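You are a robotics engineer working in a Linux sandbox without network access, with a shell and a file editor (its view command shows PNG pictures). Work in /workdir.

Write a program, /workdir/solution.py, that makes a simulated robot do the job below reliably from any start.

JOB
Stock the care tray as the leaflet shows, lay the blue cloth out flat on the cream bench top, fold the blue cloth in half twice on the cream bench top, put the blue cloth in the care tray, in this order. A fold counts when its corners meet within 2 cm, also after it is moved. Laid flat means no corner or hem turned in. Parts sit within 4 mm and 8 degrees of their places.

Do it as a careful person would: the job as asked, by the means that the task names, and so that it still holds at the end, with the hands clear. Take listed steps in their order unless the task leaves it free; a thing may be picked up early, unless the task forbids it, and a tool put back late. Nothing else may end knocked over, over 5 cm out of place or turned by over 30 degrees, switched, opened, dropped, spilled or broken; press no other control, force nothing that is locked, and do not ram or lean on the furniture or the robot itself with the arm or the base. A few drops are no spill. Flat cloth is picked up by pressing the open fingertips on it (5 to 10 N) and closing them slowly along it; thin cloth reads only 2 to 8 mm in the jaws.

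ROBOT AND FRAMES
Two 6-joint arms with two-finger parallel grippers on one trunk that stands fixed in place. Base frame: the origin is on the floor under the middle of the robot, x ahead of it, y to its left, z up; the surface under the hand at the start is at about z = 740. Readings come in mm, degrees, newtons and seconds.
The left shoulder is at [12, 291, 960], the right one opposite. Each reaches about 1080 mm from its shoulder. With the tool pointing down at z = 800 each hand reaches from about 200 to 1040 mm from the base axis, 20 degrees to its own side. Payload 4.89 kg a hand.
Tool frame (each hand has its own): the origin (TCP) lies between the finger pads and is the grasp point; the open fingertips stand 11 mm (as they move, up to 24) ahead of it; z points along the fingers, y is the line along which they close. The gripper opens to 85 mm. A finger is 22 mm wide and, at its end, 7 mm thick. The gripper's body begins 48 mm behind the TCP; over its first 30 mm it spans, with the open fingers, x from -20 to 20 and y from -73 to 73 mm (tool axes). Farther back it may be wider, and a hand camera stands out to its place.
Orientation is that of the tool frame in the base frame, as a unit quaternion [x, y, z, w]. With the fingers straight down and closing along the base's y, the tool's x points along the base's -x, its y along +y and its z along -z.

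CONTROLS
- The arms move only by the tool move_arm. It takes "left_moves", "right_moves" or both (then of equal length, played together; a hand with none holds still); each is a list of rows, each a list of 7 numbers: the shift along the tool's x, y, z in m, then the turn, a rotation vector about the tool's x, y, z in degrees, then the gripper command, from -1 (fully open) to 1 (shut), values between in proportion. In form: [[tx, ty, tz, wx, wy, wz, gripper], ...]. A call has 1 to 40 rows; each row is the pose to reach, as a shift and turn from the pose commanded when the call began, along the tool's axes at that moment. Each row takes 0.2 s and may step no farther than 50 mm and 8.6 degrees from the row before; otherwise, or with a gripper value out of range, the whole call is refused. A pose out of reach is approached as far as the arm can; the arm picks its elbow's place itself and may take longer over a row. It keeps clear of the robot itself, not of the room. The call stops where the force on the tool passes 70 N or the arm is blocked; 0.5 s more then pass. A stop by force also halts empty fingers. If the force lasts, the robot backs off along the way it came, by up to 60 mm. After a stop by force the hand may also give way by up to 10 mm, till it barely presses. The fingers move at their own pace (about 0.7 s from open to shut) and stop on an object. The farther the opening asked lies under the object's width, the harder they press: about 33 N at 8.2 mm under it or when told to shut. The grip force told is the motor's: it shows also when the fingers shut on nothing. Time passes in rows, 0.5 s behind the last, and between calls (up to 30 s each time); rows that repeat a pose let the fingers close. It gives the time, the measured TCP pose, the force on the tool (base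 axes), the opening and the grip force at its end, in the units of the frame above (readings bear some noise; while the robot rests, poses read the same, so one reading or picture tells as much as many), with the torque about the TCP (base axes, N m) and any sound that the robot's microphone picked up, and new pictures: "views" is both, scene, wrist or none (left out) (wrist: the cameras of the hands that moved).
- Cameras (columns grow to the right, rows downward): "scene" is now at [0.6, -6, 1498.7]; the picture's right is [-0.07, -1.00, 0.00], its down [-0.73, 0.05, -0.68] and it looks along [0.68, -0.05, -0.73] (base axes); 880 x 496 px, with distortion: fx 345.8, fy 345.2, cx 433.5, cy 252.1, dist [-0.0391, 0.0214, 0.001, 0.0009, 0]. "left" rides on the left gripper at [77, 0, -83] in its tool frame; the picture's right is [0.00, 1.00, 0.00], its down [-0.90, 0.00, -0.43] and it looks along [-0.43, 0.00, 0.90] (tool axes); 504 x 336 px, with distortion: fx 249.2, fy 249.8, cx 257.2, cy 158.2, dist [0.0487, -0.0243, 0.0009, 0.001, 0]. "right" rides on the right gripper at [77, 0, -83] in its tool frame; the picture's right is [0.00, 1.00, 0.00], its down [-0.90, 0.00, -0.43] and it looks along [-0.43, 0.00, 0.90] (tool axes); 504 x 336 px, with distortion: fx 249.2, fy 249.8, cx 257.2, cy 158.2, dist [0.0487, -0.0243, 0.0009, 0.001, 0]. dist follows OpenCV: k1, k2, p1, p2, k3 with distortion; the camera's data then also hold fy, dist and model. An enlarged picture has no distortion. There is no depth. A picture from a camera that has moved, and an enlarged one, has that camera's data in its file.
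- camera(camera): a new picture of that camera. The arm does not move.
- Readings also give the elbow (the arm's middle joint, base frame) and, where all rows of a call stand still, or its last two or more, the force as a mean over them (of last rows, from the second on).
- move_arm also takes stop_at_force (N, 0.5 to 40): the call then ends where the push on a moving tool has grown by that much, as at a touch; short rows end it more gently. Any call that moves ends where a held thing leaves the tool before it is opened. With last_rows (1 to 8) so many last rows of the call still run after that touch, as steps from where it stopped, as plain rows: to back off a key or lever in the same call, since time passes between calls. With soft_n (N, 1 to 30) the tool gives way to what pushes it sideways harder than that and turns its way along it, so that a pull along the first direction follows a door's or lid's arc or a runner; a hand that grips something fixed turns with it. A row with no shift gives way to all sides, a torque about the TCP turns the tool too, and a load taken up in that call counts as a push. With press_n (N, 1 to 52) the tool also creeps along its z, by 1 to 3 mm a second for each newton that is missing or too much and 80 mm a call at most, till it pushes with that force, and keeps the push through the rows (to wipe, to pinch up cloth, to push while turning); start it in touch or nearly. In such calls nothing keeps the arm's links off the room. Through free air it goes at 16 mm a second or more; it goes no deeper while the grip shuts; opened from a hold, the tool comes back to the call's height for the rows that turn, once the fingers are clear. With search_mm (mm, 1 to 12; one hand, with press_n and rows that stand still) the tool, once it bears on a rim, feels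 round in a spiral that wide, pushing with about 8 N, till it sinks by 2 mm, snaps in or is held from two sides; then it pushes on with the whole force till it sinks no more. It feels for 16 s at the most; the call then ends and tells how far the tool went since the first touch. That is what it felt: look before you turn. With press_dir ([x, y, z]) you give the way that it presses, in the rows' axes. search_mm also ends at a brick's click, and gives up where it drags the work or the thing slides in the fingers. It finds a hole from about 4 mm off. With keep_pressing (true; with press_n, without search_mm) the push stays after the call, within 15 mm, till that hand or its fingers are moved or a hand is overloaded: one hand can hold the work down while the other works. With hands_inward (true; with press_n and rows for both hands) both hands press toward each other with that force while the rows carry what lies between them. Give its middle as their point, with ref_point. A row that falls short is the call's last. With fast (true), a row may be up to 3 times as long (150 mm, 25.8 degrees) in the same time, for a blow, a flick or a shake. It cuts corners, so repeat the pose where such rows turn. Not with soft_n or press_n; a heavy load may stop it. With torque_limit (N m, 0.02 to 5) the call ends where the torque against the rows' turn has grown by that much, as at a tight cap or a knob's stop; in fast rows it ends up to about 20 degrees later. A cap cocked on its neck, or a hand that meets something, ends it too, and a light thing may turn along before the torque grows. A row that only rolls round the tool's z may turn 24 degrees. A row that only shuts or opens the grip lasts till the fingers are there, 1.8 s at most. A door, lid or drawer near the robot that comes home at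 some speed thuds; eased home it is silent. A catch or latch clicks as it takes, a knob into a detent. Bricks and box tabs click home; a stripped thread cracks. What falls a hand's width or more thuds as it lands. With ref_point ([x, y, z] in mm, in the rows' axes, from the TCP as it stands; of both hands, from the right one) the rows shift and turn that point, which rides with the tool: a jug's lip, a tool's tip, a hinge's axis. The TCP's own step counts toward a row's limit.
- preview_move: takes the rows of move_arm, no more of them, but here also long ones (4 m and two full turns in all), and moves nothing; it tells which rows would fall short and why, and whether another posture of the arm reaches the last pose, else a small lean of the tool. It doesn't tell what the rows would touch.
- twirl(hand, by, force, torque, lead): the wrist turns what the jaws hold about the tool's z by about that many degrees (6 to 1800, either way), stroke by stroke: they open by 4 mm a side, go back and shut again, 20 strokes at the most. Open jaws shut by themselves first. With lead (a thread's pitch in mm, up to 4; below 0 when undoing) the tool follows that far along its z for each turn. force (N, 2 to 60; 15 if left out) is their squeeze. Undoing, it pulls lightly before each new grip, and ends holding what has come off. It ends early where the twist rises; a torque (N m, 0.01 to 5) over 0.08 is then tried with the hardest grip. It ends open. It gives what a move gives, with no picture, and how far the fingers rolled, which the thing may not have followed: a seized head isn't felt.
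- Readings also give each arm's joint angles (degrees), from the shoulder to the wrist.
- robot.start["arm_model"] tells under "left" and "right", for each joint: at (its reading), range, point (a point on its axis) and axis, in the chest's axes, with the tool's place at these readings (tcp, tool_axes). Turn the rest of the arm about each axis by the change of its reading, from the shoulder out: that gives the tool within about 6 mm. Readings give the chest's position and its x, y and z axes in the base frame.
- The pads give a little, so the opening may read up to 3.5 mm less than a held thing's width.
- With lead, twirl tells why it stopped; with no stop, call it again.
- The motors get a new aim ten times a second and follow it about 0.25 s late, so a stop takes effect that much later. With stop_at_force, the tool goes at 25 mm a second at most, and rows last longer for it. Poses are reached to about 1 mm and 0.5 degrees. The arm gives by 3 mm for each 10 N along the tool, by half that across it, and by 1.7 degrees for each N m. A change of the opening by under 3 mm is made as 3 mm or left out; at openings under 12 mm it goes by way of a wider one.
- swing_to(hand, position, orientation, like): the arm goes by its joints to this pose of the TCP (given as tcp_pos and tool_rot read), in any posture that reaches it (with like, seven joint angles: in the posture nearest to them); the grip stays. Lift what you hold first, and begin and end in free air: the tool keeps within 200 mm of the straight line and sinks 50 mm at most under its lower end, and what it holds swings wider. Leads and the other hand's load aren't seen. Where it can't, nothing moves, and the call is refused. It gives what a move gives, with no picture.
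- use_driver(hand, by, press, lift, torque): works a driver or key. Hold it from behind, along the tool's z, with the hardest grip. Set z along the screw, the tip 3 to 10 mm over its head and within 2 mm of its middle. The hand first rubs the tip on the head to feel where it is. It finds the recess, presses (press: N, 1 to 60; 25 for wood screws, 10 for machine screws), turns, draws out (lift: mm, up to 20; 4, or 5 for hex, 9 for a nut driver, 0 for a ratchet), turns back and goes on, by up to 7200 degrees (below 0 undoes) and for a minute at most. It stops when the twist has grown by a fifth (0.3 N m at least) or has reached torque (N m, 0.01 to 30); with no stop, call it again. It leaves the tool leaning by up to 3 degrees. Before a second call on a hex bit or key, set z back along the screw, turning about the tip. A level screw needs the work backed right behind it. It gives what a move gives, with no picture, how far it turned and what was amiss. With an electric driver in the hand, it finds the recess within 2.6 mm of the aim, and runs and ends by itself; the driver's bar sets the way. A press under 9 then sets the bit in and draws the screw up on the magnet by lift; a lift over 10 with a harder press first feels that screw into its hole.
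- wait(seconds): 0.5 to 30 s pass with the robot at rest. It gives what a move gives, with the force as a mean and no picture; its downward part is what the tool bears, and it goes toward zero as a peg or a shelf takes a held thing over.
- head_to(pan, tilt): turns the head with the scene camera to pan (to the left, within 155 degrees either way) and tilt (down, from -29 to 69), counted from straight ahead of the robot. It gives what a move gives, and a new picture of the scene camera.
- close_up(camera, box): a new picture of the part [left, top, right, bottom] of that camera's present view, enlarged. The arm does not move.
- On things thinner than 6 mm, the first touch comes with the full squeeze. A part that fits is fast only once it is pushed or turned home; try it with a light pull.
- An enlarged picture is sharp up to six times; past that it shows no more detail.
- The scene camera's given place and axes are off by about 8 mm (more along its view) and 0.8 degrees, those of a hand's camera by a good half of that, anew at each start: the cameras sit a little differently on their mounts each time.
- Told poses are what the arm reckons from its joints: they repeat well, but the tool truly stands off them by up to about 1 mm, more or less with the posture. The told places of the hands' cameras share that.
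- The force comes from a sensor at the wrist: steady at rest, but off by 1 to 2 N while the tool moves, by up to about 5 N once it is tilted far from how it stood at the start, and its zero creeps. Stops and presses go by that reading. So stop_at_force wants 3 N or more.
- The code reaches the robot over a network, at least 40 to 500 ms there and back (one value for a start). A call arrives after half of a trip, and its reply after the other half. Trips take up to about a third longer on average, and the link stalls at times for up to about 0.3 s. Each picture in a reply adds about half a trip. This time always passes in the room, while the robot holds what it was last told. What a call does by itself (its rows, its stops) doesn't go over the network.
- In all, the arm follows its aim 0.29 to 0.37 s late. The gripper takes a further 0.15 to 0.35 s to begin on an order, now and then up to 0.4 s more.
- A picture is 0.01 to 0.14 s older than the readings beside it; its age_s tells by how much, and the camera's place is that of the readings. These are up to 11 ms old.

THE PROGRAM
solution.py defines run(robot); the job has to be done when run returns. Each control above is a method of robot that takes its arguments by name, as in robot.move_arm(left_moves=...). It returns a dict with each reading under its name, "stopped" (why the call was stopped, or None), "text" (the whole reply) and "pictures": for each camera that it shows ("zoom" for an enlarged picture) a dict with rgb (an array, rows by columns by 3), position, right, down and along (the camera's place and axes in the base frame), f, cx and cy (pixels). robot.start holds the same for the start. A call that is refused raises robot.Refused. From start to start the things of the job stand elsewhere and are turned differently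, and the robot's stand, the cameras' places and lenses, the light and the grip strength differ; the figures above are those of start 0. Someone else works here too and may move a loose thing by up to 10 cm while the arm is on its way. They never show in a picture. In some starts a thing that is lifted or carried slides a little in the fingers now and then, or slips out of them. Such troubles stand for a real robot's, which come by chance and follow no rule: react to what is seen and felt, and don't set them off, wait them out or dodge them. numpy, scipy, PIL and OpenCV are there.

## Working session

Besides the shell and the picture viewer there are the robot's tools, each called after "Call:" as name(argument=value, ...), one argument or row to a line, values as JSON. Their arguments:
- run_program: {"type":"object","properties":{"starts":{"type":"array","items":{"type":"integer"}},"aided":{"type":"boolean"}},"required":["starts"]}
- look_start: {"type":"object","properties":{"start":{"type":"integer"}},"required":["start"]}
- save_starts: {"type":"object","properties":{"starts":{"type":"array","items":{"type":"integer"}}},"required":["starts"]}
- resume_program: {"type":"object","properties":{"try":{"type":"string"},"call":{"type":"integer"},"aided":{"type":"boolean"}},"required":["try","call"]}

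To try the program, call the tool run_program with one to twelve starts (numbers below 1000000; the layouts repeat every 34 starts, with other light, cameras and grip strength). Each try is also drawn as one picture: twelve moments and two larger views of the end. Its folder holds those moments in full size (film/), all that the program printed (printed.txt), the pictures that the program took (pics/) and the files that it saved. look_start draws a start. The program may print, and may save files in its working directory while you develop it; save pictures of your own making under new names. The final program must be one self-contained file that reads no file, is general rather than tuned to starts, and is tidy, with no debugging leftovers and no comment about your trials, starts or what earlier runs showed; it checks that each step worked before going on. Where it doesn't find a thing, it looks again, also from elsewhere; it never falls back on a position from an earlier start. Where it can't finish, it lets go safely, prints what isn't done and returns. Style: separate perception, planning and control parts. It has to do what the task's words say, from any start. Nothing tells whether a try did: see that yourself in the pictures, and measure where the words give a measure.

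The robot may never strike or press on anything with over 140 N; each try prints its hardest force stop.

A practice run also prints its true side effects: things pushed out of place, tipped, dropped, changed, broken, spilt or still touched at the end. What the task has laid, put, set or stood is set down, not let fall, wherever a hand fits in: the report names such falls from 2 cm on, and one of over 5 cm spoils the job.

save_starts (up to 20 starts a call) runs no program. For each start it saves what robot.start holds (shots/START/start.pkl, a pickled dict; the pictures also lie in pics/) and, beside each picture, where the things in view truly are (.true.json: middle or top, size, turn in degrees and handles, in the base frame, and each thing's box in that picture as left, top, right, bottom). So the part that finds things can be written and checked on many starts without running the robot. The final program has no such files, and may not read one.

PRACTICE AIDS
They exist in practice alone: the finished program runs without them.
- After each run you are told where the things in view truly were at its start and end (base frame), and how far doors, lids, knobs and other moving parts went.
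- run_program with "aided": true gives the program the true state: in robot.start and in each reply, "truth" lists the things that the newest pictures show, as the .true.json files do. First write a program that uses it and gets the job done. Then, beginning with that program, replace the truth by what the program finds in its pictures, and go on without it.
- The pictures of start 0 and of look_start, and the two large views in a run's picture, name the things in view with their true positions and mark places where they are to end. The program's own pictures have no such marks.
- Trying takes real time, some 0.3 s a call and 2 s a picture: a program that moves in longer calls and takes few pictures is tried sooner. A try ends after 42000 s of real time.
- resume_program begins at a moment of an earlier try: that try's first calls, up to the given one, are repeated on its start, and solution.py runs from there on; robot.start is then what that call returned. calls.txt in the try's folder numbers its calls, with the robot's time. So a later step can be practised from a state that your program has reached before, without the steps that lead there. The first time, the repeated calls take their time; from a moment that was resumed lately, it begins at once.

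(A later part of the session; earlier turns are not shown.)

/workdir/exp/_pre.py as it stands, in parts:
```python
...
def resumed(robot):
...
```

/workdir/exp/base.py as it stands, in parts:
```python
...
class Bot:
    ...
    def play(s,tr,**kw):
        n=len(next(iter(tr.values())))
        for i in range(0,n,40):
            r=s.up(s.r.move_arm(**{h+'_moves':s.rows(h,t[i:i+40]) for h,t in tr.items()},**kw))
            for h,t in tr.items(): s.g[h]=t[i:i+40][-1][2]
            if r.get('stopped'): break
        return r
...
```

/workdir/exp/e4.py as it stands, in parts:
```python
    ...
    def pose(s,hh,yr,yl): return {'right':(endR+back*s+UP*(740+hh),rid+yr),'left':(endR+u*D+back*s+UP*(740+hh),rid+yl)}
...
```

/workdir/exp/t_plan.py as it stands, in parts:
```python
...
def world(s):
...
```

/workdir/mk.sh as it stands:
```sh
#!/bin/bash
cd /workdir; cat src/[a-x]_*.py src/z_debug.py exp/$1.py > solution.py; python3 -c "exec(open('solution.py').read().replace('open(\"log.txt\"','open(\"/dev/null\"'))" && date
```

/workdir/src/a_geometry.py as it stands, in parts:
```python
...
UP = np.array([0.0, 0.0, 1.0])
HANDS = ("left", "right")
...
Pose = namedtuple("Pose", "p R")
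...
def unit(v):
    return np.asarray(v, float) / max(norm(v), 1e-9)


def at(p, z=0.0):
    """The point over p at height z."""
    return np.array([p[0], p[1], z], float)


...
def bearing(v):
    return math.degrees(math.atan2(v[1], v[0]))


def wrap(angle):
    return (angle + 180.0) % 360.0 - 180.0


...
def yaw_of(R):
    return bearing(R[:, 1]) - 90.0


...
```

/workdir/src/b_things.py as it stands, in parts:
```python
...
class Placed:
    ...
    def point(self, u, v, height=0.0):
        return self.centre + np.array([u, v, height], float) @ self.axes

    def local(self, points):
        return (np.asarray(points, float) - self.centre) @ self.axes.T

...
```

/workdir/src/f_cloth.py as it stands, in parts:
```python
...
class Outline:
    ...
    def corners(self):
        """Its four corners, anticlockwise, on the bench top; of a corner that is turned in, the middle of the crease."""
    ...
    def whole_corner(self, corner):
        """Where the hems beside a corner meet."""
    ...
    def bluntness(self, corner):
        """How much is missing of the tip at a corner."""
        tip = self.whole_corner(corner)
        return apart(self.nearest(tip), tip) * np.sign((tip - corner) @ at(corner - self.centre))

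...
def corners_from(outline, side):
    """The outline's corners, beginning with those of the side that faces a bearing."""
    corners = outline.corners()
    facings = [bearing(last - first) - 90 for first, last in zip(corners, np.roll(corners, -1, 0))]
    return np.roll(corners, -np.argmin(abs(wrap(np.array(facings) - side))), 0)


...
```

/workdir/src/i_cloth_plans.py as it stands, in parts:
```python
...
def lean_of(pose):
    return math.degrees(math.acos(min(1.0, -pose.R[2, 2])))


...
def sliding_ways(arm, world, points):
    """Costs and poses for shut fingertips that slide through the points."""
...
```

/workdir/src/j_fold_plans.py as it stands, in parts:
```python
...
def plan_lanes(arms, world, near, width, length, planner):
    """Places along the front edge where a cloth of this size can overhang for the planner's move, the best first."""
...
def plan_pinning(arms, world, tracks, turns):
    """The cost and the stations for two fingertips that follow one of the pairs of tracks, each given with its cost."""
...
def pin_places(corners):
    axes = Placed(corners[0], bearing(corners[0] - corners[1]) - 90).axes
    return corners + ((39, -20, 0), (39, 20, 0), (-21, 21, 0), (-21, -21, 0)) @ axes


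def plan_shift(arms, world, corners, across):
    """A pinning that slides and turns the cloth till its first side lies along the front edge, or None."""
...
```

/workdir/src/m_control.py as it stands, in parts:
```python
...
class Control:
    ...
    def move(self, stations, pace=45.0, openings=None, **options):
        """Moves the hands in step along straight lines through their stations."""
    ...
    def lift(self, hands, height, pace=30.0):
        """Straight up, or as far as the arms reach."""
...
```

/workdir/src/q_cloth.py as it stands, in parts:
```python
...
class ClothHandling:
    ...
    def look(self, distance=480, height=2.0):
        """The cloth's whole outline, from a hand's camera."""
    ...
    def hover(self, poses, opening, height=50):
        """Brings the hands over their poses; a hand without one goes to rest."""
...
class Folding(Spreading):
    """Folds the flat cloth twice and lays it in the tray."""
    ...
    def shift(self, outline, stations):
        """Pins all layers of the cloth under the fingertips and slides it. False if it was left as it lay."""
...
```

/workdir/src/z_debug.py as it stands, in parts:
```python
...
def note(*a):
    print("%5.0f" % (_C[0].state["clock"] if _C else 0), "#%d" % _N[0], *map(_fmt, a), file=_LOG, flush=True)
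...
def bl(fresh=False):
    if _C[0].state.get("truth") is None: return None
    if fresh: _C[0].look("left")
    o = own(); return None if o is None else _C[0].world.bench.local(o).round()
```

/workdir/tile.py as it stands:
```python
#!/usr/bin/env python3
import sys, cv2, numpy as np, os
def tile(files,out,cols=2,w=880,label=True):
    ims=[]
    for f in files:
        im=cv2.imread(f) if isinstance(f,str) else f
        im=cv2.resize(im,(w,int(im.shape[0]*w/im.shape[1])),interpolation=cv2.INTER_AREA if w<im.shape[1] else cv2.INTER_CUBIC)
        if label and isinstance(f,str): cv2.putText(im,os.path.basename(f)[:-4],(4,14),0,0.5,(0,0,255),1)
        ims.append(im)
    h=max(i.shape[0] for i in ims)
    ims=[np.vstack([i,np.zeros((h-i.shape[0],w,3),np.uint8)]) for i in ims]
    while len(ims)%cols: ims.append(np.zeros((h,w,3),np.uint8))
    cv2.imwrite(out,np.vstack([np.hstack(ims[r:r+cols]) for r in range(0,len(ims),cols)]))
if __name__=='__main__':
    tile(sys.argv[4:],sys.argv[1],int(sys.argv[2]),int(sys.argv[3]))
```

```bash
cd /workdir && cat src/q_cloth.py; cat exp/e1.py exp/g1.py
```

```text
def part(stations, first, last):
    return {hand: poses[first:last] for hand, poses in stations.items()}


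class ClothHandling:
    """Looks at the cloth, pinches it and lays it down."""

    def __init__(self, control, survey):
        self.control, self.survey, self.world, self.arms = control, survey, control.world, control.arms
        self.near = None

    def find(self):
        """Finds the cloth anywhere on the bench, from the head."""
        control, world = self.control, self.world
        control.rest()
        for aside in (0, 350, -350):
            view = control.turn_head(world.bench.point(250, aside))
            points = spot_cloth(view, self.survey.reference(view), world.bench)
            if points is not None:
                return at(points.mean(0), BENCH_Z)
        raise Trouble("the blue cloth was not found")

    def look(self, distance=480, height=2.0):
        """The cloth's whole outline, from a hand's camera."""
        control, views = self.control, []
        for attempt in range(5):
            if self.near is None:
                self.near, views = self.find(), []
            hand = self.survey.overlook(self.near, distance + 20 * attempt, sights=(-18, -28, -5))
            if hand:
                box = [self.near + (x, y, 0) for x in (-0.45 * distance, 0.45 * distance) for y in (-0.45 * distance, 0.45 * distance)]
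                whole = control.look(hand)
                views = [control.enlarge(whole, box), whole] + views
                outline = see_cloth(views, [self.survey.reference(view) for view in views], self.near, self.world.bench,
                                    BENCH_Z + height)
                if outline.whole:
                    self.near = at(outline.centre, BENCH_Z)
                    show(outline, views)
                    self.survey.watch_tray(whole)
                    self.world.bench = refine_bench(whole, self.world.bench, self.survey.reference(whole), self.near)
                    return outline
            self.near = at(outline.centre, BENCH_Z) if hand and outline.area > 4000 else None
        raise Trouble("the blue cloth could not be seen whole")

    def hover(self, poses, opening, height=50):
        """Brings the hands over their poses; a hand without one goes to rest."""
        control = self.control
        control.rest([hand for hand in HANDS if hand not in poses])
        goals = {hand: Pose(pose.p + UP * height, pose.R) for hand, pose in poses.items()}
        for aside in (0, 90, 180):
            for hand in sorted(goals, key=lambda hand: norm(control.pose(hand).p - goals[hand].p)):
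                back = unit(at(self.arms[hand].base - goals[hand].p)) + UP * 0.3
                control.travel(hand, Pose(goals[hand].p + aside * back, goals[hand].R), opening)
            stations = {hand: [control.pose(hand), goals[hand]] for hand in goals}
            if (max(norm(first.p - last.p) for first, last in stations.values()) < 1.1 * aside + 5
                    and clear_way(self.arms, self.world, stations)):
                return not (aside and control.move({hand: [goal] for hand, goal in goals.items()}))
        return False

    def unmoved(self, outline):
        """Whether the hands' cameras see the flat cloth where it was."""
        views = [self.control.look(hand) for hand in HANDS]
        return outline.agrees(views, [self.survey.reference(view) for view in views])

    def pinch(self, poses, opening, force=6, thickness=2.0):
        """Presses the open fingertips on the cloth and closes them. True if all hands have some of it."""
        control = self.control
        control.move({hand: [Pose(pose.p + UP * thickness, pose.R)] for hand, pose in poses.items()}, 18)
        control.play({hand: [control.pose(hand)] * 4 for hand in poses}, dict.fromkeys(poses, [opening] * 3 + [0.0]),
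                     press_n=force)
        first = [(control.opening(hand), control.state[hand + "_grip_force"]) for hand in poses]
        control.play({hand: [Pose(control.pose(hand).p + UP * 4, control.pose(hand).R)] * 3 for hand in poses})
        note("pinched", first, [(hand, control.opening(hand), control.state[hand + "_grip_force"], lean_of(poses[hand])) for hand in poses])
        return self.holding(poses)

    def holding(self, hands):
        return all(self.control.asked[hand] < 1 < self.control.opening(hand) + 0.1 for hand in hands)

    def release(self, hands, opening=36.0, force=None):
        """Opens the fingers and lifts them; pressing while they open smooths out what they have gathered."""
        control = self.control
        if force:
            control.play({hand: [control.pose(hand)] * 3 for hand in hands}, dict.fromkeys(hands, (0.0, 0.0, opening)),
                         press_n=force)
        else:
            control.grip(hands, opening)
        control.lift(hands, 60, 20)

    def follow(self, stations, pace=30.0):
        """Carries the cloth through the stations. False if a hand has lost it or was stopped."""
        stopped = self.control.move(stations, pace)
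        if stopped or not self.holding(stations): note("LOST", [self.control.opening(hand) for hand in stations])
        return not stopped and self.holding(stations)


class Spreading(ClothHandling):
    """Lays the cloth out flat."""

    def __init__(self, control, survey):
        super().__init__(control, survey)
        self.site = self.lines = self.planned_for = None
        self.marks, self.missed, self.random = [], [], np.random.default_rng(0)

    def choose_site(self):
        if self.planned_for is not self.world.tray:
            self.site, self.planned_for = plan_site(self.arms, self.world), self.world.tray
            if self.site is None:
                raise Trouble("there is no room to spread the cloth")
            self.lines = trail_lines(self.arms, self.world, self.site)
            note("site", self.site.centre, self.site.yaw)

    def lay_flat(self):
        """Returns the outline of the flat cloth."""
        self.world.heap, areas = None, []
        for _ in range(ROUNDS):
            outline = self.smooth(self.look())
            if outline.is_open() and outline.is_flat(2.5):
                note("FLAT")
                return outline
            self.choose_site()
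            areas = areas + [outline.area] if len(self.marks) == 2 else []
            stuck = len(areas) >= 3 and areas[-1] < min(1.05 * max(areas[:-2]), 0.75 * CLOTH_SIDE ** 2)
            choices = choose_tips(outline, self.marks, self.missed, stuck, self.random)
            if not any(self.spread(outline, choice) if len(choice) == 2 else self.trail(*choice[0]) for choice in choices):
                raise Trouble("the cloth is out of reach")
        raise Trouble("the cloth is not laid out flat")

    def smooth(self, outline):
        """Draws the corners of an open cloth outward till it is flat. Returns its outline."""
        done = []
        while len(done) < 4 and outline.is_open():
            corners = outline.corners()
            if outline.is_flat() and not any(unsmoothed(corners, done)):
                break
            held = np.mean([mark.point for mark in self.marks], 0) if self.marks and not done else None
            plans = ((side, plan_smoothing(self.arms, self.world, outline, side, pull))
                     for side in smoothing_order(corners, held, done) for pull in (12, 4, 0))
            side, stations = next((plan for plan in plans if plan[1]), (0, None))
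            if not stations:
                break
            done.append(bearing(corners[(side + 1) % 4] - corners[side]) - 90)
            note("SMOOTH", done[-1], own() is not None and [int(np.argmin(np.linalg.norm(own() - p[0].p, axis=1))) for p in stations.values()], apart(*[p.p for p in stations["left"][1:]]))
            if self.hover({hand: poses[0] for hand, poses in stations.items()}, 0.0) and self.unmoved(outline):
                self.slide(stations)
            outline = self.look()
        return outline

    def slide(self, stations):
        """Slides the fingertips to their second station under a light push, skims on to their third, and pats there."""
        control = self.control
        control.move({hand: [Pose(poses[0].p + UP * 3, poses[0].R)] for hand, poses in stations.items()}, 18)
        shifts = {hand: poses[1].p - poses[0].p for hand, poses in stations.items()}
        shares = np.r_[0, 0, np.linspace(0, 1, 2 + int(max(map(norm, shifts.values())) / 5)), 1]
        control.play({hand: [Pose(control.pose(hand).p + share * shift, control.pose(hand).R) for share in shares]
                      for hand, shift in shifts.items()}, press_n=3)
        control.move({hand: [Pose(control.pose(hand).p + pose.p - poses[1].p + UP * 4.5, pose.R) for pose in poses[1:]]
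                      for hand, poses in stations.items()}, 8)
        control.play({hand: [control.pose(hand)] * 3 for hand in stations}, press_n=6)
        control.lift(stations, 50, 25)

    def take(self, stations, opening):
        """Pinches the cloth at the first stations. If that fails, notes where, and lets go."""
        control = self.control
        firsts = {hand: poses[0] for hand, poses in stations.items()}
        if self.hover(firsts, opening) and self.pinch(firsts, opening):
            self.missed, self.marks = [], []
            return True
        self.missed += [poses[0].p for hand, poses in stations.items() if not self.holding([hand])]
        shut = [hand for hand in stations if control.asked[hand] < 1]
        if shut:
            self.release(shut, opening)
        return False

    def trail(self, tip, belief):
        """Takes the cloth by a tip and trails it out on the bench. False if there is no way to."""
        stations = plan_trail(self.arms, self.world, self.lines, bite(self.world, tip, 20))
        note("TRAIL", tip.point, tip.angle, belief, stations and list(stations))
        if stations and self.take(stations, TRAIL.opening):
            self.trail_along(stations, belief)
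        return bool(stations)

    def trail_along(self, stations, belief):
        (hand, poses), = stations.items()
        laid = self.follow({hand: poses[1:-3]}) and self.follow({hand: poses[-3:]}, 25)
        if not laid and self.holding([hand]):
            self.lower(hand)
        self.release([hand])
        self.marks = [Mark(at(poses[-1].p, BENCH_Z), belief)] if laid else []
        self.near = at(poses[-1].p + poses[-3].p, 2 * BENCH_Z) / 2 if laid else None

    def lower(self, hand):
        now = self.control.pose(hand)
        self.control.move({hand: [Pose(at(now.p, min(now.p[2], BENCH_Z + 50)), now.R)]}, 25, stop_at_force=15)

    def recover(self):
        """After a carry has gone wrong: one hand lets go, and the other trails out what it still holds."""
        control = self.control
        keeper = max(HANDS, key=lambda hand: self.holding([hand]))
        control.grip([OTHER[keeper]], PINCH_OPENING)
        control.lift([OTHER[keeper]], 60)
        control.rest([OTHER[keeper]])
        self.choose_site()
        stations = self.holding([keeper]) and plan_trail_on(self.arms, self.world, self.lines, keeper, control.pose(keeper))
        note("RECOVER", keeper, bool(stations))
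        if stations:
            self.trail_along(stations, 0.5)
        else:
            if self.holding([keeper]):
                self.lower(keeper)
            self.release([keeper])
            self.near, self.marks = None, []

    def spread(self, outline, choice):
        """Takes the cloth by two tips, draws it taut and lays it on the site. False if there is no way to."""
        tips, beliefs = zip(*choice)
        # A corner that smoothing has not brought out is tucked under; it can be got at from the other face.
        face = -1 if outline.is_open() and max(map(outline.bluntness, outline.corners())) > 13 else 1
        stations = plan_spread(self.arms, self.world, self.site, outline, tips, face)
        if face < 0: note("FLIP")
        note("SPREAD", [(tip.point[:2], tip.angle, belief) for tip, belief in choice], apart(tips[0].point, tips[1].point), bool(stations))
        if stations and self.take(stations, SPREAD.opening):
            down = (self.follow({hand: poses[1:-3] for hand, poses in stations.items()})
                    and self.stretch({hand: poses[-4:] for hand, poses in stations.items()}))
            if down and self.follow({hand: poses[1:] for hand, poses in down.items()}, 25):
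                if face > 0:
                    self.release(HANDS, 48.0, 5)
                else:
                    self.unroll(unit(at(down["left"][-1].p - down["left"][0].p)))
                self.near = self.site.centre
                for hand, poses in stations.items():
                    belief = min(choice, key=lambda each: apart(each[0].point, poses[0].p))[1]
                    self.marks.append(Mark(at(down[hand][-1].p, BENCH_Z), belief))
            else:
                self.recover()
        return bool(stations)

    def unroll(self, way):
        """Lets go of a hem that is rolled up in the fingers, and brushes it down that way."""
        control = self.control
        control.grip(HANDS, 24.0)
        strokes = {hand: [air_pose(self.arms[hand], at(control.pose(hand).p + control.pose(hand).R[:, 2] * 20, BENCH_Z + 8) + way * length,
                                   control.pose(hand).R) for length in (8, 58)] for hand in HANDS}
        if clear_way(self.arms, self.world, strokes):
            control.move(strokes, 8)
        control.lift(HANDS, 60, 20)

    def stretch(self, stations):
        """Parts the hands till the cloth pulls on them. Returns the stations for that span, or None if it is lost."""
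        control = self.control
        slack = control.force("right") - control.force("left")
        for _ in range(15):
            wider = self.widened(stations, 6)
            if not wider:
                break
            control.move({hand: poses[:1] * 2 for hand, poses in wider.items()})
            tension = (control.force("right") - control.force("left") - slack) @ self.site.axes[1] / 2
            if not self.holding(HANDS):
                return None
            if tension < 1.5:
                stations = wider
            if tension > 0.6:
                break
        note("   tension", _, apart(stations["left"][-1].p, stations["right"][-1].p), tension if wider else None, control.opening("left"), control.opening("right"))
        hang()
        return stations

    def widened(self, stations, extra):
        """The stations with the hands farther apart, by moving the hand that has more room. None if neither has."""
        options = []
        for hand, side in (("left", 1), ("right", -1)):
            poses = [Pose(pose.p + side * extra * self.site.axes[1], pose.R) for pose in stations[hand]]
            room = min(min(self.arms[hand].slack(pose) for pose in poses), free_margin(self.world, at(poses[-1].p, BENCH_Z)) - 20)
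            options.append((room, dict(stations, **{hand: poses})))
        room, wider = max(options, key=lambda option: option[0])
        return wider if room > 2 else None


class Folding(Spreading):
    """Folds the flat cloth twice and lays it in the tray."""
    STEPS = ("lay the cloth out flat", "fold it in half", "fold it in half again", "put it in the tray")

    def __init__(self, control, survey):
        super().__init__(control, survey)
        self.steps_done, self.turned = 0, 0.0

    def run(self, attempts=5):
        for attempt in range(attempts):
            try:
                return self.go_through()
            except Botched as botch:
                if attempt == attempts - 1:
                    raise
                note("BOTCHED", botch)
                print(f"Beginning again with the cloth: {botch}.")

    def go_through(self):
        self.steps_done, self.marks = 0, []
        outline, ahead = self.lay_flat(), self.world.bench.yaw
        self.steps_done = 1
        outline = self.fold(outline, [ahead + 150, ahead + 210], 480)
        self.check(outline.is_oblong(HALF, CLOTH_SIDE), "the corners of the first fold do not meet")
        outline = self.fold(outline, [ahead + 90, ahead - 90], 400)
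        self.check(outline.is_oblong(HALF, HALF), "the corners of the second fold do not meet")
        outline = self.stow(outline, ahead + self.turned)
        self.check(outline.is_oblong(HALF, HALF) and self.world.tray.holds(outline.points), "it does not lie folded in the tray")

    def check(self, good, fault):
        if not good:
            raise Botched(fault)
        self.steps_done += 1

    def shift(self, outline, stations):
        """Pins all layers of the cloth under the fingertips and slides it. False if it was left as it lay."""
        control = self.control
        if not (self.hover({hand: poses[0] for hand, poses in stations.items()}, 0.0) and self.unmoved(outline)):
            return False
        control.move({hand: [Pose(poses[0].p + UP * 6, poses[0].R)] for hand, poses in stations.items()}, 18)
        legs = {hand: list(zip(poses, poses[1:])) for hand, poses in stations.items()}
        longest = max(apart(first.p, last.p) for first, last in itertools.chain(*legs.values()))
        count, paths = min(34 // len(legs["left"]), 2 + int(longest / 7)), {}
        for hand, poses in stations.items():
            path = [poses[0]] * 4 + [pose for leg in legs[hand] for pose in self.arms[hand].between(*leg, count)] + [poses[-1]] * 2
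            paths[hand] = [Pose(pose.p + UP * 6, pose.R) for pose in path]
        control.play(paths, press_n=14)
        note("SHIFT", [(lean_of(p[0]), lean_of(p[-1]), control.pose(h).p - p[-1].p) for h, p in stations.items()])
        control.lift(HANDS, 50, 25)
        return True

    def bring_to_edge(self, outline, sides, planner, distance):
        """Slides the cloth till a side that faces one of the bearings overhangs.

        Returns its outline, and its corners as if none of them drooped."""
        arms, world, lanes = self.arms, self.world, None
        for _ in range(5):
            choices = [corners_from(outline, side) for side in sides]
            insets = world.bench.local(choices[0][:2])[:, 0]
            if lanes and abs(insets - 12).max() < 20:
                pulled = choices[0] - np.outer(insets[[0, 1, 1, 0]] + OVERHANG, world.bench.axes[0])
                pull = planner(arms, world, pulled) and plan_pull(arms, world, choices[0])
                if pull and self.shift(outline, pull[1]):
                    outline = self.look(distance)
                    return outline, np.vstack([pulled[:2], corners_from(outline, sides[0])[2:]])
                lanes = lanes[1:] + lanes[:1]
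            lanes = lanes or plan_lanes(arms, world, outline.centre, *side_lengths(choices[0])[:2], planner)
            shifts = [(plan_shift(arms, world, corners, lanes[0]), side) for corners, side in zip(choices, sides)] if lanes else []
            if not any(shift for shift, _ in shifts):
                raise Botched("the cloth cannot be slid to the bench's edge")
            (_, stations), side = min((each for each in shifts if each[0]), key=lambda each: each[0][0])
            if self.shift(outline, stations):
                sides, self.turned = [world.bench.yaw + 180], self.turned + wrap(world.bench.yaw + 180 - side)
                self.near = world.bench.point(apart(*choices[0][1:3]) / 2, lanes[0])
            outline = self.look(distance)
            report("shifted", world.bench, outline)
        raise Botched("the cloth does not stay at the bench's edge")

    def take_hem(self, outline, sides, planner, distance):
        """Brings a side of the cloth to the edge and clasps it. Returns the planner's plan and the cloth's corners."""
        self.turned, self.world.shunned = 0.0, []
        for _ in range(4):
            outline, corners = self.bring_to_edge(outline, sides, planner, distance)
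            plan = planner(self.arms, self.world, corners)
            if plan and self.clasp(outline, plan):
                return plan, corners
            outline, sides = self.look(distance), [self.world.bench.yaw + 180]
        raise Botched("the hands do not get hold of the hem")

    def clasp(self, outline, plan):
        """Takes the overhanging hem between the fingers. Unless both hands have it, they back out again."""
        control = self.control
        note("CLASP", plan.cost, self.world.bench.local(corners_from(outline, self.world.bench.yaw + 180))[:, :2].round(), "true", bl())
        if not (self.hover({hand: poses[0] for hand, poses in plan.coming.items()}, CLOSING[0], 0) and self.unmoved(outline)):
            return False
        stopped = control.move(part(plan.coming, 1, 2), 30) or control.move(part(plan.coming, 2, None), 9)
        if not stopped:
            note("scooped", ["%.0f/%.0f" % (math.degrees(math.asin(q[0].R[:, 2] @ self.world.bench.axes[1])), math.degrees(math.acos(abs(q[0].R[2, 1])))) for q in plan.going.values()])
            control.play({hand: poses + poses[-1:] for hand, poses in plan.closing.items()},
                         dict.fromkeys(HANDS, np.r_[CLOSING[1:], 0, 0]))
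            note("clasped", [(control.opening(h), norm(control.force(h))) for h in HANDS], bl(True))
            if self.holding(HANDS):
                return True
        self.world.shunned += [plan.going[hand][0] for hand in HANDS if not self.holding([hand])]
        if not stopped:
            control.play({hand: poses[::-1] for hand, poses in plan.closing.items()}, dict.fromkeys(HANDS, CLOSING[::-1]))
        control.move({hand: poses[1::-1] for hand, poses in plan.coming.items()}, 12)
        return False

    def carry(self, stations, pace):
        if not self.follow(stations, pace):
            self.recover()
            raise Botched("it has slipped from the fingers")

    def let_go(self, plan):
        self.control.move(part(plan.leaving, 0, 1), 2.1, dict.fromkeys(HANDS, PARTING))
        self.control.move(part(plan.leaving, 1, None), 8)

    def fold(self, outline, sides, distance):
        """Folds the cloth in half, from a side that faces one of the bearings. Returns its outline."""
        control = self.control
        plan, corners = self.take_hem(outline, sides, plan_fold, distance)
        self.carry(part(plan.going, 1, -2), 22)
        for hand, corner, side in (("left", corners[3], 1), ("right", corners[2], -1)):
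            view = control.look(hand)
            drift = corner_drift(view, self.survey.reference(view), corner, self.world.bench.yaw + 45 * side)
            note("PIC", _N[0], "drift", drift, bl())
            for poses in (plan.going, plan.leaving):
                poses[hand] = [Pose(pose.p + drift, pose.R) for pose in poses[hand]]
        self.follow(part(plan.going, -2, None), 14)
        note("down", bl(True))
        self.let_go(plan)
        self.near = np.average(corners, 0, (1, 1, 3, 3))
        outline = self.look(0.8 * distance)
        report("fold", self.world.bench, outline); note("at", bl())
        return outline

    def stow(self, outline, side):
        """Lays the folded cloth in the compartment, held by the side that faces a bearing. Returns its outline."""
        world = self.world
        plan, _ = self.take_hem(outline, [side], plan_stowing, 300)
        self.carry(part(plan.going, 1, -len(DESCENT)), 22)
        planned_for = world.tray
        self.survey.glance_at_tray()
        if world.tray is not planned_for:
            for hand, poses in itertools.product(HANDS, (plan.going, plan.leaving)):
                poses[hand] = moved_with(poses[hand][-1 - len(DESCENT):], planned_for, world.tray)
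            if not clear_way(self.arms, world, {hand: plan.going[hand] + plan.leaving[hand] for hand in HANDS}):
                self.recover()
                raise Botched("the tray has been moved")
        self.carry(part(plan.going, -1 - len(DESCENT), -2), 14)
        self.follow(part(plan.going, -2, None), 10)
        hung()
        self.let_go(plan)
        self.near = at(world.tray.compartment(), BENCH_Z)
        outline = self.look(330, 10)
        report("stow", self.world.bench, outline)
        return outline
ROUNDS = 3
def run(robot):
    try:
        control, survey = resumed(robot); f = Folding(control, survey); o = f.look(); f.choose_site()
        any(f.spread(o, c) for c in choose_tips(o, [], [], False, f.random) if len(c) == 2)
        f.lay_flat()
    except Exception:
        note(traceback.format_exc())
def run(robot):
    try:
        control, survey = resumed(robot); Folding(control, survey).run(); note("DONE"); control.rest()
    except Exception:
        note(traceback.format_exc())
```

```bash
cd /workdir && ls runs | tail -20; W=200 ./lg.sh '059_start25' 'FACT|SMOOTH|SPREAD|TRAIL|FLAT|GAP (fold|stow)|BOTCH|DONE' 80; cat lg.sh sh.py
```

```text
056_start22
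056_start23
057_start13
058_start13
059_start12
059_start15
059_start16
059_start17
059_start19
059_start20
059_start24
059_start25
059_start26
059_start27
059_start28
059_start29
060_start25
061_start25
062_start25
063_start25
== 059_start25
374 #341 TRAIL [810.1,316.1,742] 66.9 0.85 (left)
405 #352 SPREAD (([795.1,397.2] 96.9 0.92) ([600.3,288.6] 102.7 0.63)) 223 False
405 #352 TRAIL [795.1,397.2,742] 96.9 0.92 (left)
436 #363 SPREAD (([590.8,104.9] 51.2 0.95) ([659.6,380.4] 95.1 0.72)) 284 True
475 #380 FACT 0.79 0.78 sides [244,286,243,263] skew 34.2 blunt [-3,2,3,-1]
475 #380 SPREAD (([746.6,136.9] 108.7 0.68) ([948,343.7] 92.7 0.84)) 288.7 True
517 #399 FACT 0.95 0.93 sides [287,263,267,254] skew -60.3 blunt [3,-0,25,5]
517 #399 SMOOTH -232.4 (3 2) 62.2
548 #418 FACT 0.98 0.96 sides [284,270,268,275] skew -50.8 blunt [3,1,28,4]
548 #418 SMOOTH -139.7 (2 1) 20.6
573 #434 FACT 0.99 0.96 sides [291,263,272,290] skew -36.8 blunt [3,1,25,5]
573 #434 SMOOTH -49.9 (0 1) 19.0
602 #453 FACT 0.99 0.97 sides [290,268,269,289] skew -37.2 blunt [3,2,27,5]
602 #453 SMOOTH -239.2 (3 2) 65.9
630 #469 FACT 0.99 0.97 sides [287,266,275,288] skew -37.4 blunt [3,2,24,5]
630 #469 SPREAD (([558.5,355] 103.2 0.79) ([740.1,131.1] 97.1 0.85)) 288.3 True
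672 #486 FACT 0.98 0.95 sides [275,272,275,278] skew 43.6 blunt [1,30,-1,6]
672 #486 SPREAD (([560.2,296.8] 95 0.85) ([744.2,80.9] 88.5 0.93)) 283.7 True
713 #503 FACT 0.94 0.92 sides [270,266,275,272] skew 50.9 blunt [3,25,1,-0]
713 #503 SMOOTH -226.5 (1 0) 19.0
744 #522 FACT 1.01 0.98 sides [272,270,291,290] skew 32.1 blunt [1,28,-0,3]
744 #522 SMOOTH -47.2 (2 3) 19.0
769 #535 FACT 1.01 0.98 sides [270,274,289,289] skew 32.4 blunt [1,27,-1,3]
769 #535 SMOOTH -222.1 (1 0) 19.0
795 #551 FACT 1.01 0.98 sides [270,274,291,290] skew 31.4 blunt [1,23,-1,2]
795 #551 SMOOTH -129.2 (0 3) 19.0
820 #564 FACT 1.01 0.99 sides [272,273,289,290] skew 31.9 blunt [1,27,-0,2]
820 #564 SPREAD (([562.6,219.1] 92.3 0.96) ([753.1,438.2] 95.8 0.95)) 290.3 True
859 #578 FACT 0.97 0.95 sides [263,276,280,272] skew 33.8 blunt [5,22,1,9]
859 #578 SMOOTH -225.6 (1 0) 29.9
886 #594 FACT 1 0.98 sides [271,290,284,271] skew -31.1 blunt [28,-1,8,5]
886 #594 SMOOTH -51.2 (2 3) 19.0
911 #607 FACT 1 0.98 sides [270,273,289,281] skew 31.3 blunt [5,29,-1,7]
911 #607 SMOOTH -225.9 (1 0) 25.7
937 #623 FACT 1 0.98 sides [269,292,284,274] skew -29.5 blunt [28,1,6,5]
937 #623 SMOOTH -226.7 (1 0) 24.8
963 #639 FACT 1 0.98 sides [272,292,282,271] skew -29.7 blunt [28,1,7,5]
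963 #639 SPREAD (([962.3,253.4] 93.6 0.95) ([759.2,464.5] 102.2 0.95)) 292.9 False
963 #639 SPREAD (([552.9,272.6] 100.5 0.96) ([759.2,464.5] 102.2 0.95)) 281.7 True
1002 #653 FACT 0.96 0.94 sides [262,269,273,273] skew 44.7 blunt [6,27,1,4]
1002 #653 SMOOTH -226.2 (1 0) 19.1
1029 #669 FACT 1.01 0.99 sides [271,271,292,285] skew 26.8 blunt [5,28,1,4]
1029 #669 SMOOTH -48.4 (2 3) 19.0
1054 #682 FACT 1 0.98 sides [268,274,291,284] skew 28 blunt [5,26,-1,4]
1054 #682 SMOOTH -222.8 (1 0) 19.0
1080 #698 FACT 1.01 0.98 sides [271,270,291,284] skew 29.1 blunt [5,29,1,4]
1080 #698 SMOOTH -131 (0 3) 21.9
1105 #711 FACT 1 0.98 sides [270,272,291,284] skew 27.6 blunt [6,29,1,4]
1105 #711 SPREAD (([964.6,233.6] 94.4 0.95) ([754.8,434.7] 97.9 0.95)) 290.6 False
1105 #711 SPREAD (([754.8,434.7] 97.9 0.95) ([556.4,232] 103.4 0.79)) 283.7 True
1147 #728 FACT 0.96 0.94 sides [285,277,279,281] skew -15.9 blunt [7,2,-5,2]
1147 #728 SMOOTH -227 (1 0) 19.0
1175 #747 FACT 1.01 0.99 sides [289,284,291,288] skew 6.24 blunt [1,7,2,1]
1175 #747 SMOOTH -44.4 (2 3) 19.0
1200 #760 FACT 1.02 0.99 sides [291,288,292,288] skew 4.28 blunt [2,6,3,-1]
1200 #760 FLAT
1233 #774 FACT 1 0.98 sides [287,287,284,291] skew 9.42 blunt [2,5,3,-1]
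1256 #788 FACT 1.01 0.98 sides [288,288,285,282] skew 6.52 blunt [5,6,3,2]
1295 #807 GAP fold ((10 [2,-5,8]) (16 [-3,1,16])) sil [293,144,298,147] [294,137,300,145] 3.77 0.52
1385 #851 GAP fold 23 [2,1,0,3] [[-3,-3,5],[-1,-2,7],[-10,-2,21]] sil [150,148,152,147] [146,152,150,144] 5.96 0.27
1479 #896 GAP stow 19 [2,1,0,3] [[2,3,6],[2,1,8],[4,10,16]] sil [144,152,147,152] [142,146,145,148] 2.68 0.27
1479 #896 DONE
#!/bin/bash
# usage: lg.sh RUN PATTERN [NLINES]  : filtered logs
cd /workdir; for d in runs/$1; do echo "== ${d#runs/}"; grep -E "$2" $d/log.txt | grep -v "^ *File\|STOP stopped in row .* the force on the tool ch" | sed -E 's/\.0*([], )])/\1/g; s/(worktop|wood|beeswax|touch-up) //; s/^ +//' | cut -c1-${W:-130} | tail -${3:-100}; done
#!/usr/bin/env python3
# usage: sh.py RUN STARTS(comma) SLICE COLS WIDTH [crop]
import sys,glob,numpy as np,cv2
from tile import tile
n=int(sys.argv[4]); fs=[]; c=int(sys.argv[6]) if len(sys.argv)>6 else 0
for s in sys.argv[2].split(','):
    f=eval('sorted(glob.glob("runs/%s_start%s/cl_*.png"))[%s]'%(sys.argv[1],s,sys.argv[3])); ims=[cv2.imread(x) for x in f]
    if c: ims=[np.ascontiguousarray(i[c:-c,c:-c]) for i in ims]
    if ims: cv2.putText(ims[0],'S'+s,(4,ims[0].shape[0]-10),0,1.3,(0,160,0),3)
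    fs+=ims+[np.zeros((480,480,3),np.uint8)]*(-len(f)%n)
tile(fs,'v/a.png',n,int(sys.argv[5]),label=False)
```

```bash
cd /workdir && W=220 ./lg.sh '063_start25' 'FACT|SMOOTH|SPREAD|TRAIL|FLAT|FLIP|pinched|tension' 80; ./sh.py 063 25 : 5 380
```

```text
== 063_start25
828 #7 FACT 1.01 0.99 sides [271,274,288,290] skew 31 blunt [2,26,-1,2]
828 #7 FLIP
828 #7 SPREAD (([562.9,220] 93.8 0.94) ([753.6,438.3] 95.9 0.97)) 289.9 True
848 #12 pinched ((2 10.3) (2.30 4.50)) ((left 2 10.9 0) (right 2.30 3.70 0))
853 #14    tension 0 260.3 3 2 2.30
871 #22 FACT 0.89 0.87 sides [231,283,261,272] skew -31.1 blunt [26,-2,8,1]
871 #22 SPREAD (([967.9,295.9] 106.7 0.97) ([777,473.9] 92.4 0.99)) 261.1 False
871 #22 SPREAD (([777,473.9] 92.4 0.99) ([616.2,288.4] 140 0.07)) 245.5 True
889 #27 pinched ((2 10.5) (0 21.3)) ((left 2 10.5 0) (right 0 21.1 0))
900 #33 FACT 0.85 0.83 sides [230,284,243,263] skew -29.4 blunt [23,5,8,-1]
900 #33 SPREAD (([961.7,309.7] 111.1 0.97) ([784.3,475.6] 54.9 0.85)) 243 False
900 #33 SPREAD (([618.6,235.6] 134.6 0.10) ([784.3,475.6] 54.9 0.85)) 291.6 True
915 #38 pinched ((2 26.4) (0 20.8)) ((left 2 25.8 0) (right 0 21.1 0))
926 #44 SPREAD (([948,320.4] 110.7 0.97) ([775,474.7] 47.9 0.85)) 231.8 False
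926 #44 SPREAD (([758.5,105.4] 101.2 0.94) ([948,320.4] 110.7 0.97)) 286.6 True
940 #49 pinched ((9.40 25.4) (6.20 17.4)) ((left 9 26 0) (right 3.10 8.40 0))
948 #52    tension 1 260.9 2.26 9 3.10
```

View /workdir/v/a.png

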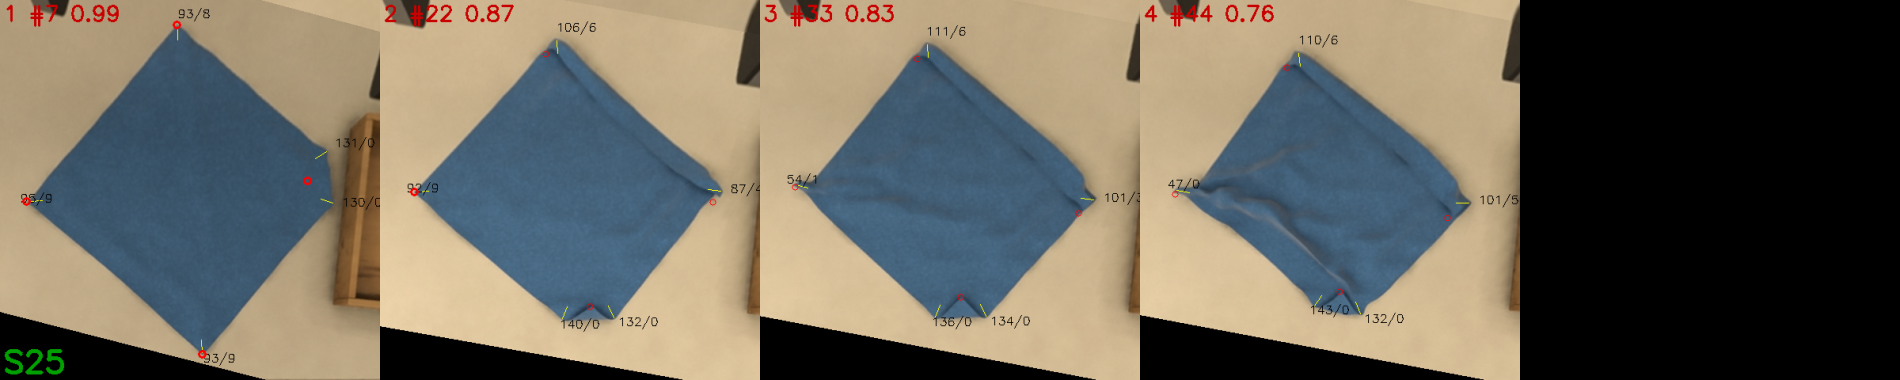

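```bash
cd /workdir && cat > exp/e2.py <<'E'
def run(robot):
    try:
        control, survey = resumed(robot); f = Folding(control, survey); o = f.look()
        for force, s, length in ((2, 7, 40), (4, 7, 40), (2, 3, 30), (1, 5, 40)):
            c = max(o.corners(), key=o.bluntness); ear = o.bluntness(c)
            if ear < 7: break
            inward = unit(at(c - o.whole_corner(c)))
            line = [c + inward * s, c + inward * (s + length)]
            cost, hand, poses = min(((cost, h, p) for h in HANDS for cost, p in sliding_ways(control.arms[h], f.world, line)), key=lambda e: e[0])
            note("ROLL", force, ear, hand, lean_of(poses[0]), wrap(yaw_of(poses[0].R) - bearing(inward)))
            f.hover({hand: poses[0]}, 0.0)
            control.move({hand: [Pose(poses[0].p + UP * 7, poses[0].R)]}, 18)
            shares = np.r_[0, 0, 0, 0, np.linspace(0, 1, 12), 1]
            control.play({hand: [Pose(control.pose(hand).p + sh * inward * length, control.pose(hand).R) for sh in shares]}, press_n=force)
            note("ROLL end", control.pose(hand).p - poses[1].p, control.force(hand))
            control.lift([hand], 50, 25)
            o = f.look()
    except Exception:
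        note(traceback.format_exc())
E
./res.sh e2 059_start25
```

```text
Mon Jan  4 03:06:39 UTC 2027
```

Call:
resume_program(
  try="059_start25",
  call=564,
  aided=true,
)

```text
start 25: the program ran to its end; ended at 880 s after 35 calls; force stops 0; side effects: none; picture: runs/064_start25/film.png
truly, at the start (base frame, mm): care tray middle [720.0, -110.0, 760.0], turned -96.0 degrees; worktop oil bottle middle [812.0, -433.0, 793.0], turned 65.0 degrees; wood soap bottle middle [628.0, -344.0, 789.0], turned -40.0 degrees; beeswax jar middle [700.0, -380.0, 766.0], turned 13.0 degrees; touch-up stick middle [955.0, -417.0, 775.0], turned -41.0 degrees; touch-up pen middle [875.0, -9.0, 776.0], turned -100.0 degrees; blue cloth middle [812.0, 202.0, 759.0], its own corners [[804.0, 322.0, 743.0], [825.0, 218.0, 741.0], [907.0, 103.0, 741.0], [772.0, 250.0, 758.0]], 21% lying open; cream bench top top [930.0, 50.0, 740.0], turned -90.0 degrees; care tray top [725.0, -64.0, 746.0], turned -96.0 degrees
truly, at the end (base frame, mm): care tray middle [720.0, -110.0, 760.0], turned -96.0 degrees; worktop oil bottle middle [788.0, -221.0, 799.0], turned -95.0 degrees; wood soap bottle middle [735.0, -217.0, 795.0], turned -92.0 degrees; beeswax jar middle [679.0, -211.0, 772.0], turned -97.0 degrees; touch-up stick middle [626.0, -180.0, 781.0], turned -60.0 degrees; touch-up pen middle [620.0, -231.0, 782.0], turned 138.0 degrees; blue cloth middle [770.0, 237.0, 742.0], its own corners [[562.0, 219.0, 744.0], [754.0, 442.0, 741.0], [978.0, 252.0, 741.0], [779.0, 103.0, 741.0]], 96% lying open; cream bench top top [930.0, 50.0, 740.0], turned -90.0 degrees; care tray top [725.0, -64.0, 746.0], turned -96.0 degrees
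```

```bash
cd /workdir && W=220 ./lg.sh '064_start25' 'FACT|ROLL|TRUE|Error' 80; ./sh.py 064 25 : 5 380
```

```text
== 064_start25
829 #7 TRUE 0.99 [[561,220,744],[754,442,741],[977,252,741],[780,87,742]]
829 #7 FACT 1.01 0.99 sides [270,275,289,290] skew 31.4 blunt [1,25,-1,2]
829 #7 ROLL 2 25.1 left 0 -166.1
838 #10 ROLL end [0.4,-0,1] [-0.4,0,1.5]
842 #14 TRUE 0.98 [[561,220,744],[754,442,741],[977,252,741],[781,91,743]]
842 #14 FACT 1 0.98 sides [270,269,289,290] skew 35.9 blunt [1,27,-1,2]
842 #14 ROLL 4 27.2 left 0 -145.3
851 #17 ROLL end [-0.4,0.1,1.6] [0,-1.6,4.5]
855 #21 TRUE 0.96 [[562,219,744],[754,442,741],[978,252,741],[781,104,742]]
855 #21 FACT 0.98 0.96 sides [268,255,289,290] skew 49 blunt [2,35,-1,2]
855 #21 ROLL 2 34.9 left 0 -127.8
863 #24 ROLL end [0.3,-0.7,2.3] [-0.2,-0.2,0.7]
867 #28 TRUE 0.96 [[562,219,744],[754,442,741],[978,252,741],[780,103,741]]
867 #28 FACT 0.98 0.96 sides [268,256,289,290] skew 48.3 blunt [1,31,-1,3]
867 #28 ROLL 1 31.3 left 0 -127.3
876 #31 ROLL end [-0.2,0.5,5.8] [0,-0.5,0.7]
880 #35 TRUE 0.96 [[562,219,744],[754,442,741],[978,252,741],[779,103,741]]
880 #35 FACT 0.98 0.96 sides [268,255,288,290] skew 47.5 blunt [2,31,-1,3]
```

View /workdir/v/a.png

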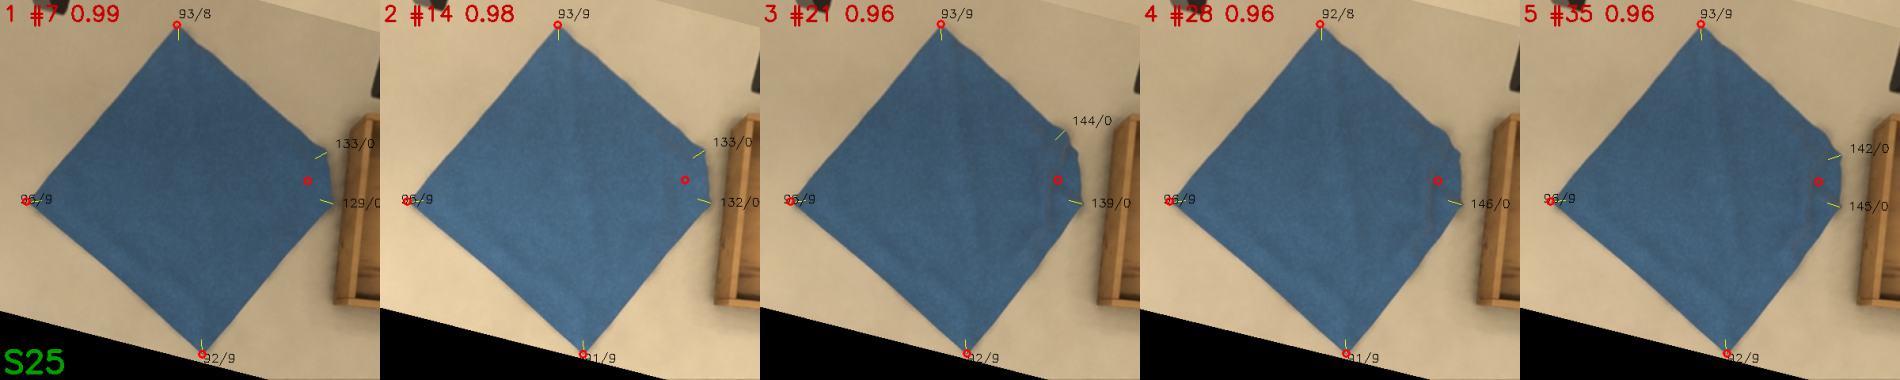

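```bash
cd /workdir && cat > exp/e3.py <<'E'
def run(robot):
    try:
        control, survey = resumed(robot); f = Folding(control, survey); o = f.look(); world, arms = f.world, f.arms
        for _ in range(2):
            C = o.corners(); i = int(np.argmax([o.bluntness(c) for c in C]))
            lanes = plan_lanes(arms, world, o.centre, 290, 290, plan_fold)
            shifts = [plan_shift(arms, world, np.roll(C, -j, 0), lanes[0]) for j in (i, i - 1)]
            note("SCR", lanes, [s and s[0] for s in shifts])
            f.shift(o, min(filter(None, shifts), key=lambda s: s[0])[1]); f.near = world.bench.point(145, lanes[0])
            o = f.look()
            C = corners_from(o, world.bench.yaw + 180); W = np.array([o.whole_corner(c) for c in C])
            note("SCR", world.bench.local(W))
            pins = W[:2] + np.array([(75, -30, 0), (75, 30, 0)]) @ world.bench.axes
            pulls = world.bench.local(W[:2])[:, 0] + 55
            plan = plan_pinning(arms, world, [(0, [[p, p - d * world.bench.axes[0]] for p, d in zip(pins, pulls)])], (0, 0))
            f.shift(o, plan[1]); o = f.look(); note("SCR over", bl())
            C = corners_from(o, world.bench.yaw + 180)
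            plan = plan_pinning(arms, world, [(0, [[p, p + 80 * world.bench.axes[0]] for p in pin_places(C)[2:]])], (0, 0))
            f.shift(o, plan[1]); o = f.look(); note("SCR back", bl())
            if max(map(o.bluntness, o.corners())) < 13: break
    except Exception:
        note(traceback.format_exc())
E
./res.sh e3 059_start25
```

```text
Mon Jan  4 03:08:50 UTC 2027
```

Call:
resume_program(
  try="059_start25",
  call=564,
  aided=true,
)

```text
start 25: the program ran to its end; ended at 900 s after 40 calls; force stops 0; side effects: none; picture: runs/065_start25/film.png
truly, at the start (base frame, mm): care tray middle [720.0, -110.0, 760.0], turned -96.0 degrees; worktop oil bottle middle [812.0, -433.0, 793.0], turned 65.0 degrees; wood soap bottle middle [628.0, -344.0, 789.0], turned -40.0 degrees; beeswax jar middle [700.0, -380.0, 766.0], turned 13.0 degrees; touch-up stick middle [955.0, -417.0, 775.0], turned -41.0 degrees; touch-up pen middle [875.0, -9.0, 776.0], turned -100.0 degrees; blue cloth middle [812.0, 202.0, 759.0], its own corners [[804.0, 322.0, 743.0], [825.0, 218.0, 741.0], [907.0, 103.0, 741.0], [772.0, 250.0, 758.0]], 21% lying open; cream bench top top [930.0, 50.0, 740.0], turned -90.0 degrees; care tray top [725.0, -64.0, 746.0], turned -96.0 degrees
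truly, at the end (base frame, mm): care tray middle [720.0, -110.0, 760.0], turned -96.0 degrees; worktop oil bottle middle [788.0, -221.0, 799.0], turned -95.0 degrees; wood soap bottle middle [735.0, -217.0, 795.0], turned -92.0 degrees; beeswax jar middle [679.0, -211.0, 772.0], turned -97.0 degrees; touch-up stick middle [626.0, -180.0, 781.0], turned -60.0 degrees; touch-up pen middle [620.0, -231.0, 782.0], turned 138.0 degrees; blue cloth middle [700.0, 223.0, 741.0], its own corners [[552.0, 372.0, 744.0], [847.0, 369.0, 741.0], [850.0, 79.0, 741.0], [558.0, 77.0, 741.0]], 100% lying open; cream bench top top [930.0, 50.0, 740.0], turned -90.0 degrees; care tray top [725.0, -64.0, 746.0], turned -96.0 degrees
```

```bash
cd /workdir && W=220 ./lg.sh '065_start25' 'FACT|SCR|TRUE|Error' 80; ./sh.py 065 25 : 4 380
```

```text
== 065_start25
828 #7 TRUE 0.99 [[561,220,744],[754,442,741],[977,252,741],[780,87,742]]
828 #7 FACT 1.01 0.99 sides [272,273,289,290] skew 31.8 blunt [2,27,-1,3]
828 #7 SCR (187.8 163.8 199.8 175.8) (46 32.7)
857 #18 TRUE 0.98 [[543,376,744],[837,353,741],[820,63,741],[568,120,742]]
857 #18 FACT 1 0.98 sides [270,286,290,273] skew -33.9 blunt [28,2,2,1]
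857 #18 SCR [[14.1,324,0],[-2.3,33.4,0],[290.3,15.9,0],[305.6,302.1,0]]
878 #29 TRUE 0.85 [[520,371,688],[768,369,741],[769,76,741],[529,118,726]]
878 #29 FACT 0.86 0.85 sides [241,289,241,288] skew -2.90 blunt [7,1,3,6]
878 #29 SCR over [[-9,320,-52],[239,318,1],[240,25,1],[-0,67,-14]]
900 #40 TRUE 1 [[552,372,744],[847,369,741],[850,79,741],[558,77,741]]
900 #40 FACT 1.02 1 sides [287,285,289,291] skew -9.67 blunt [5,3,5,1]
900 #40 SCR back [[23,321,4],[318,319,1],[322,29,1],[30,26,1]]
```

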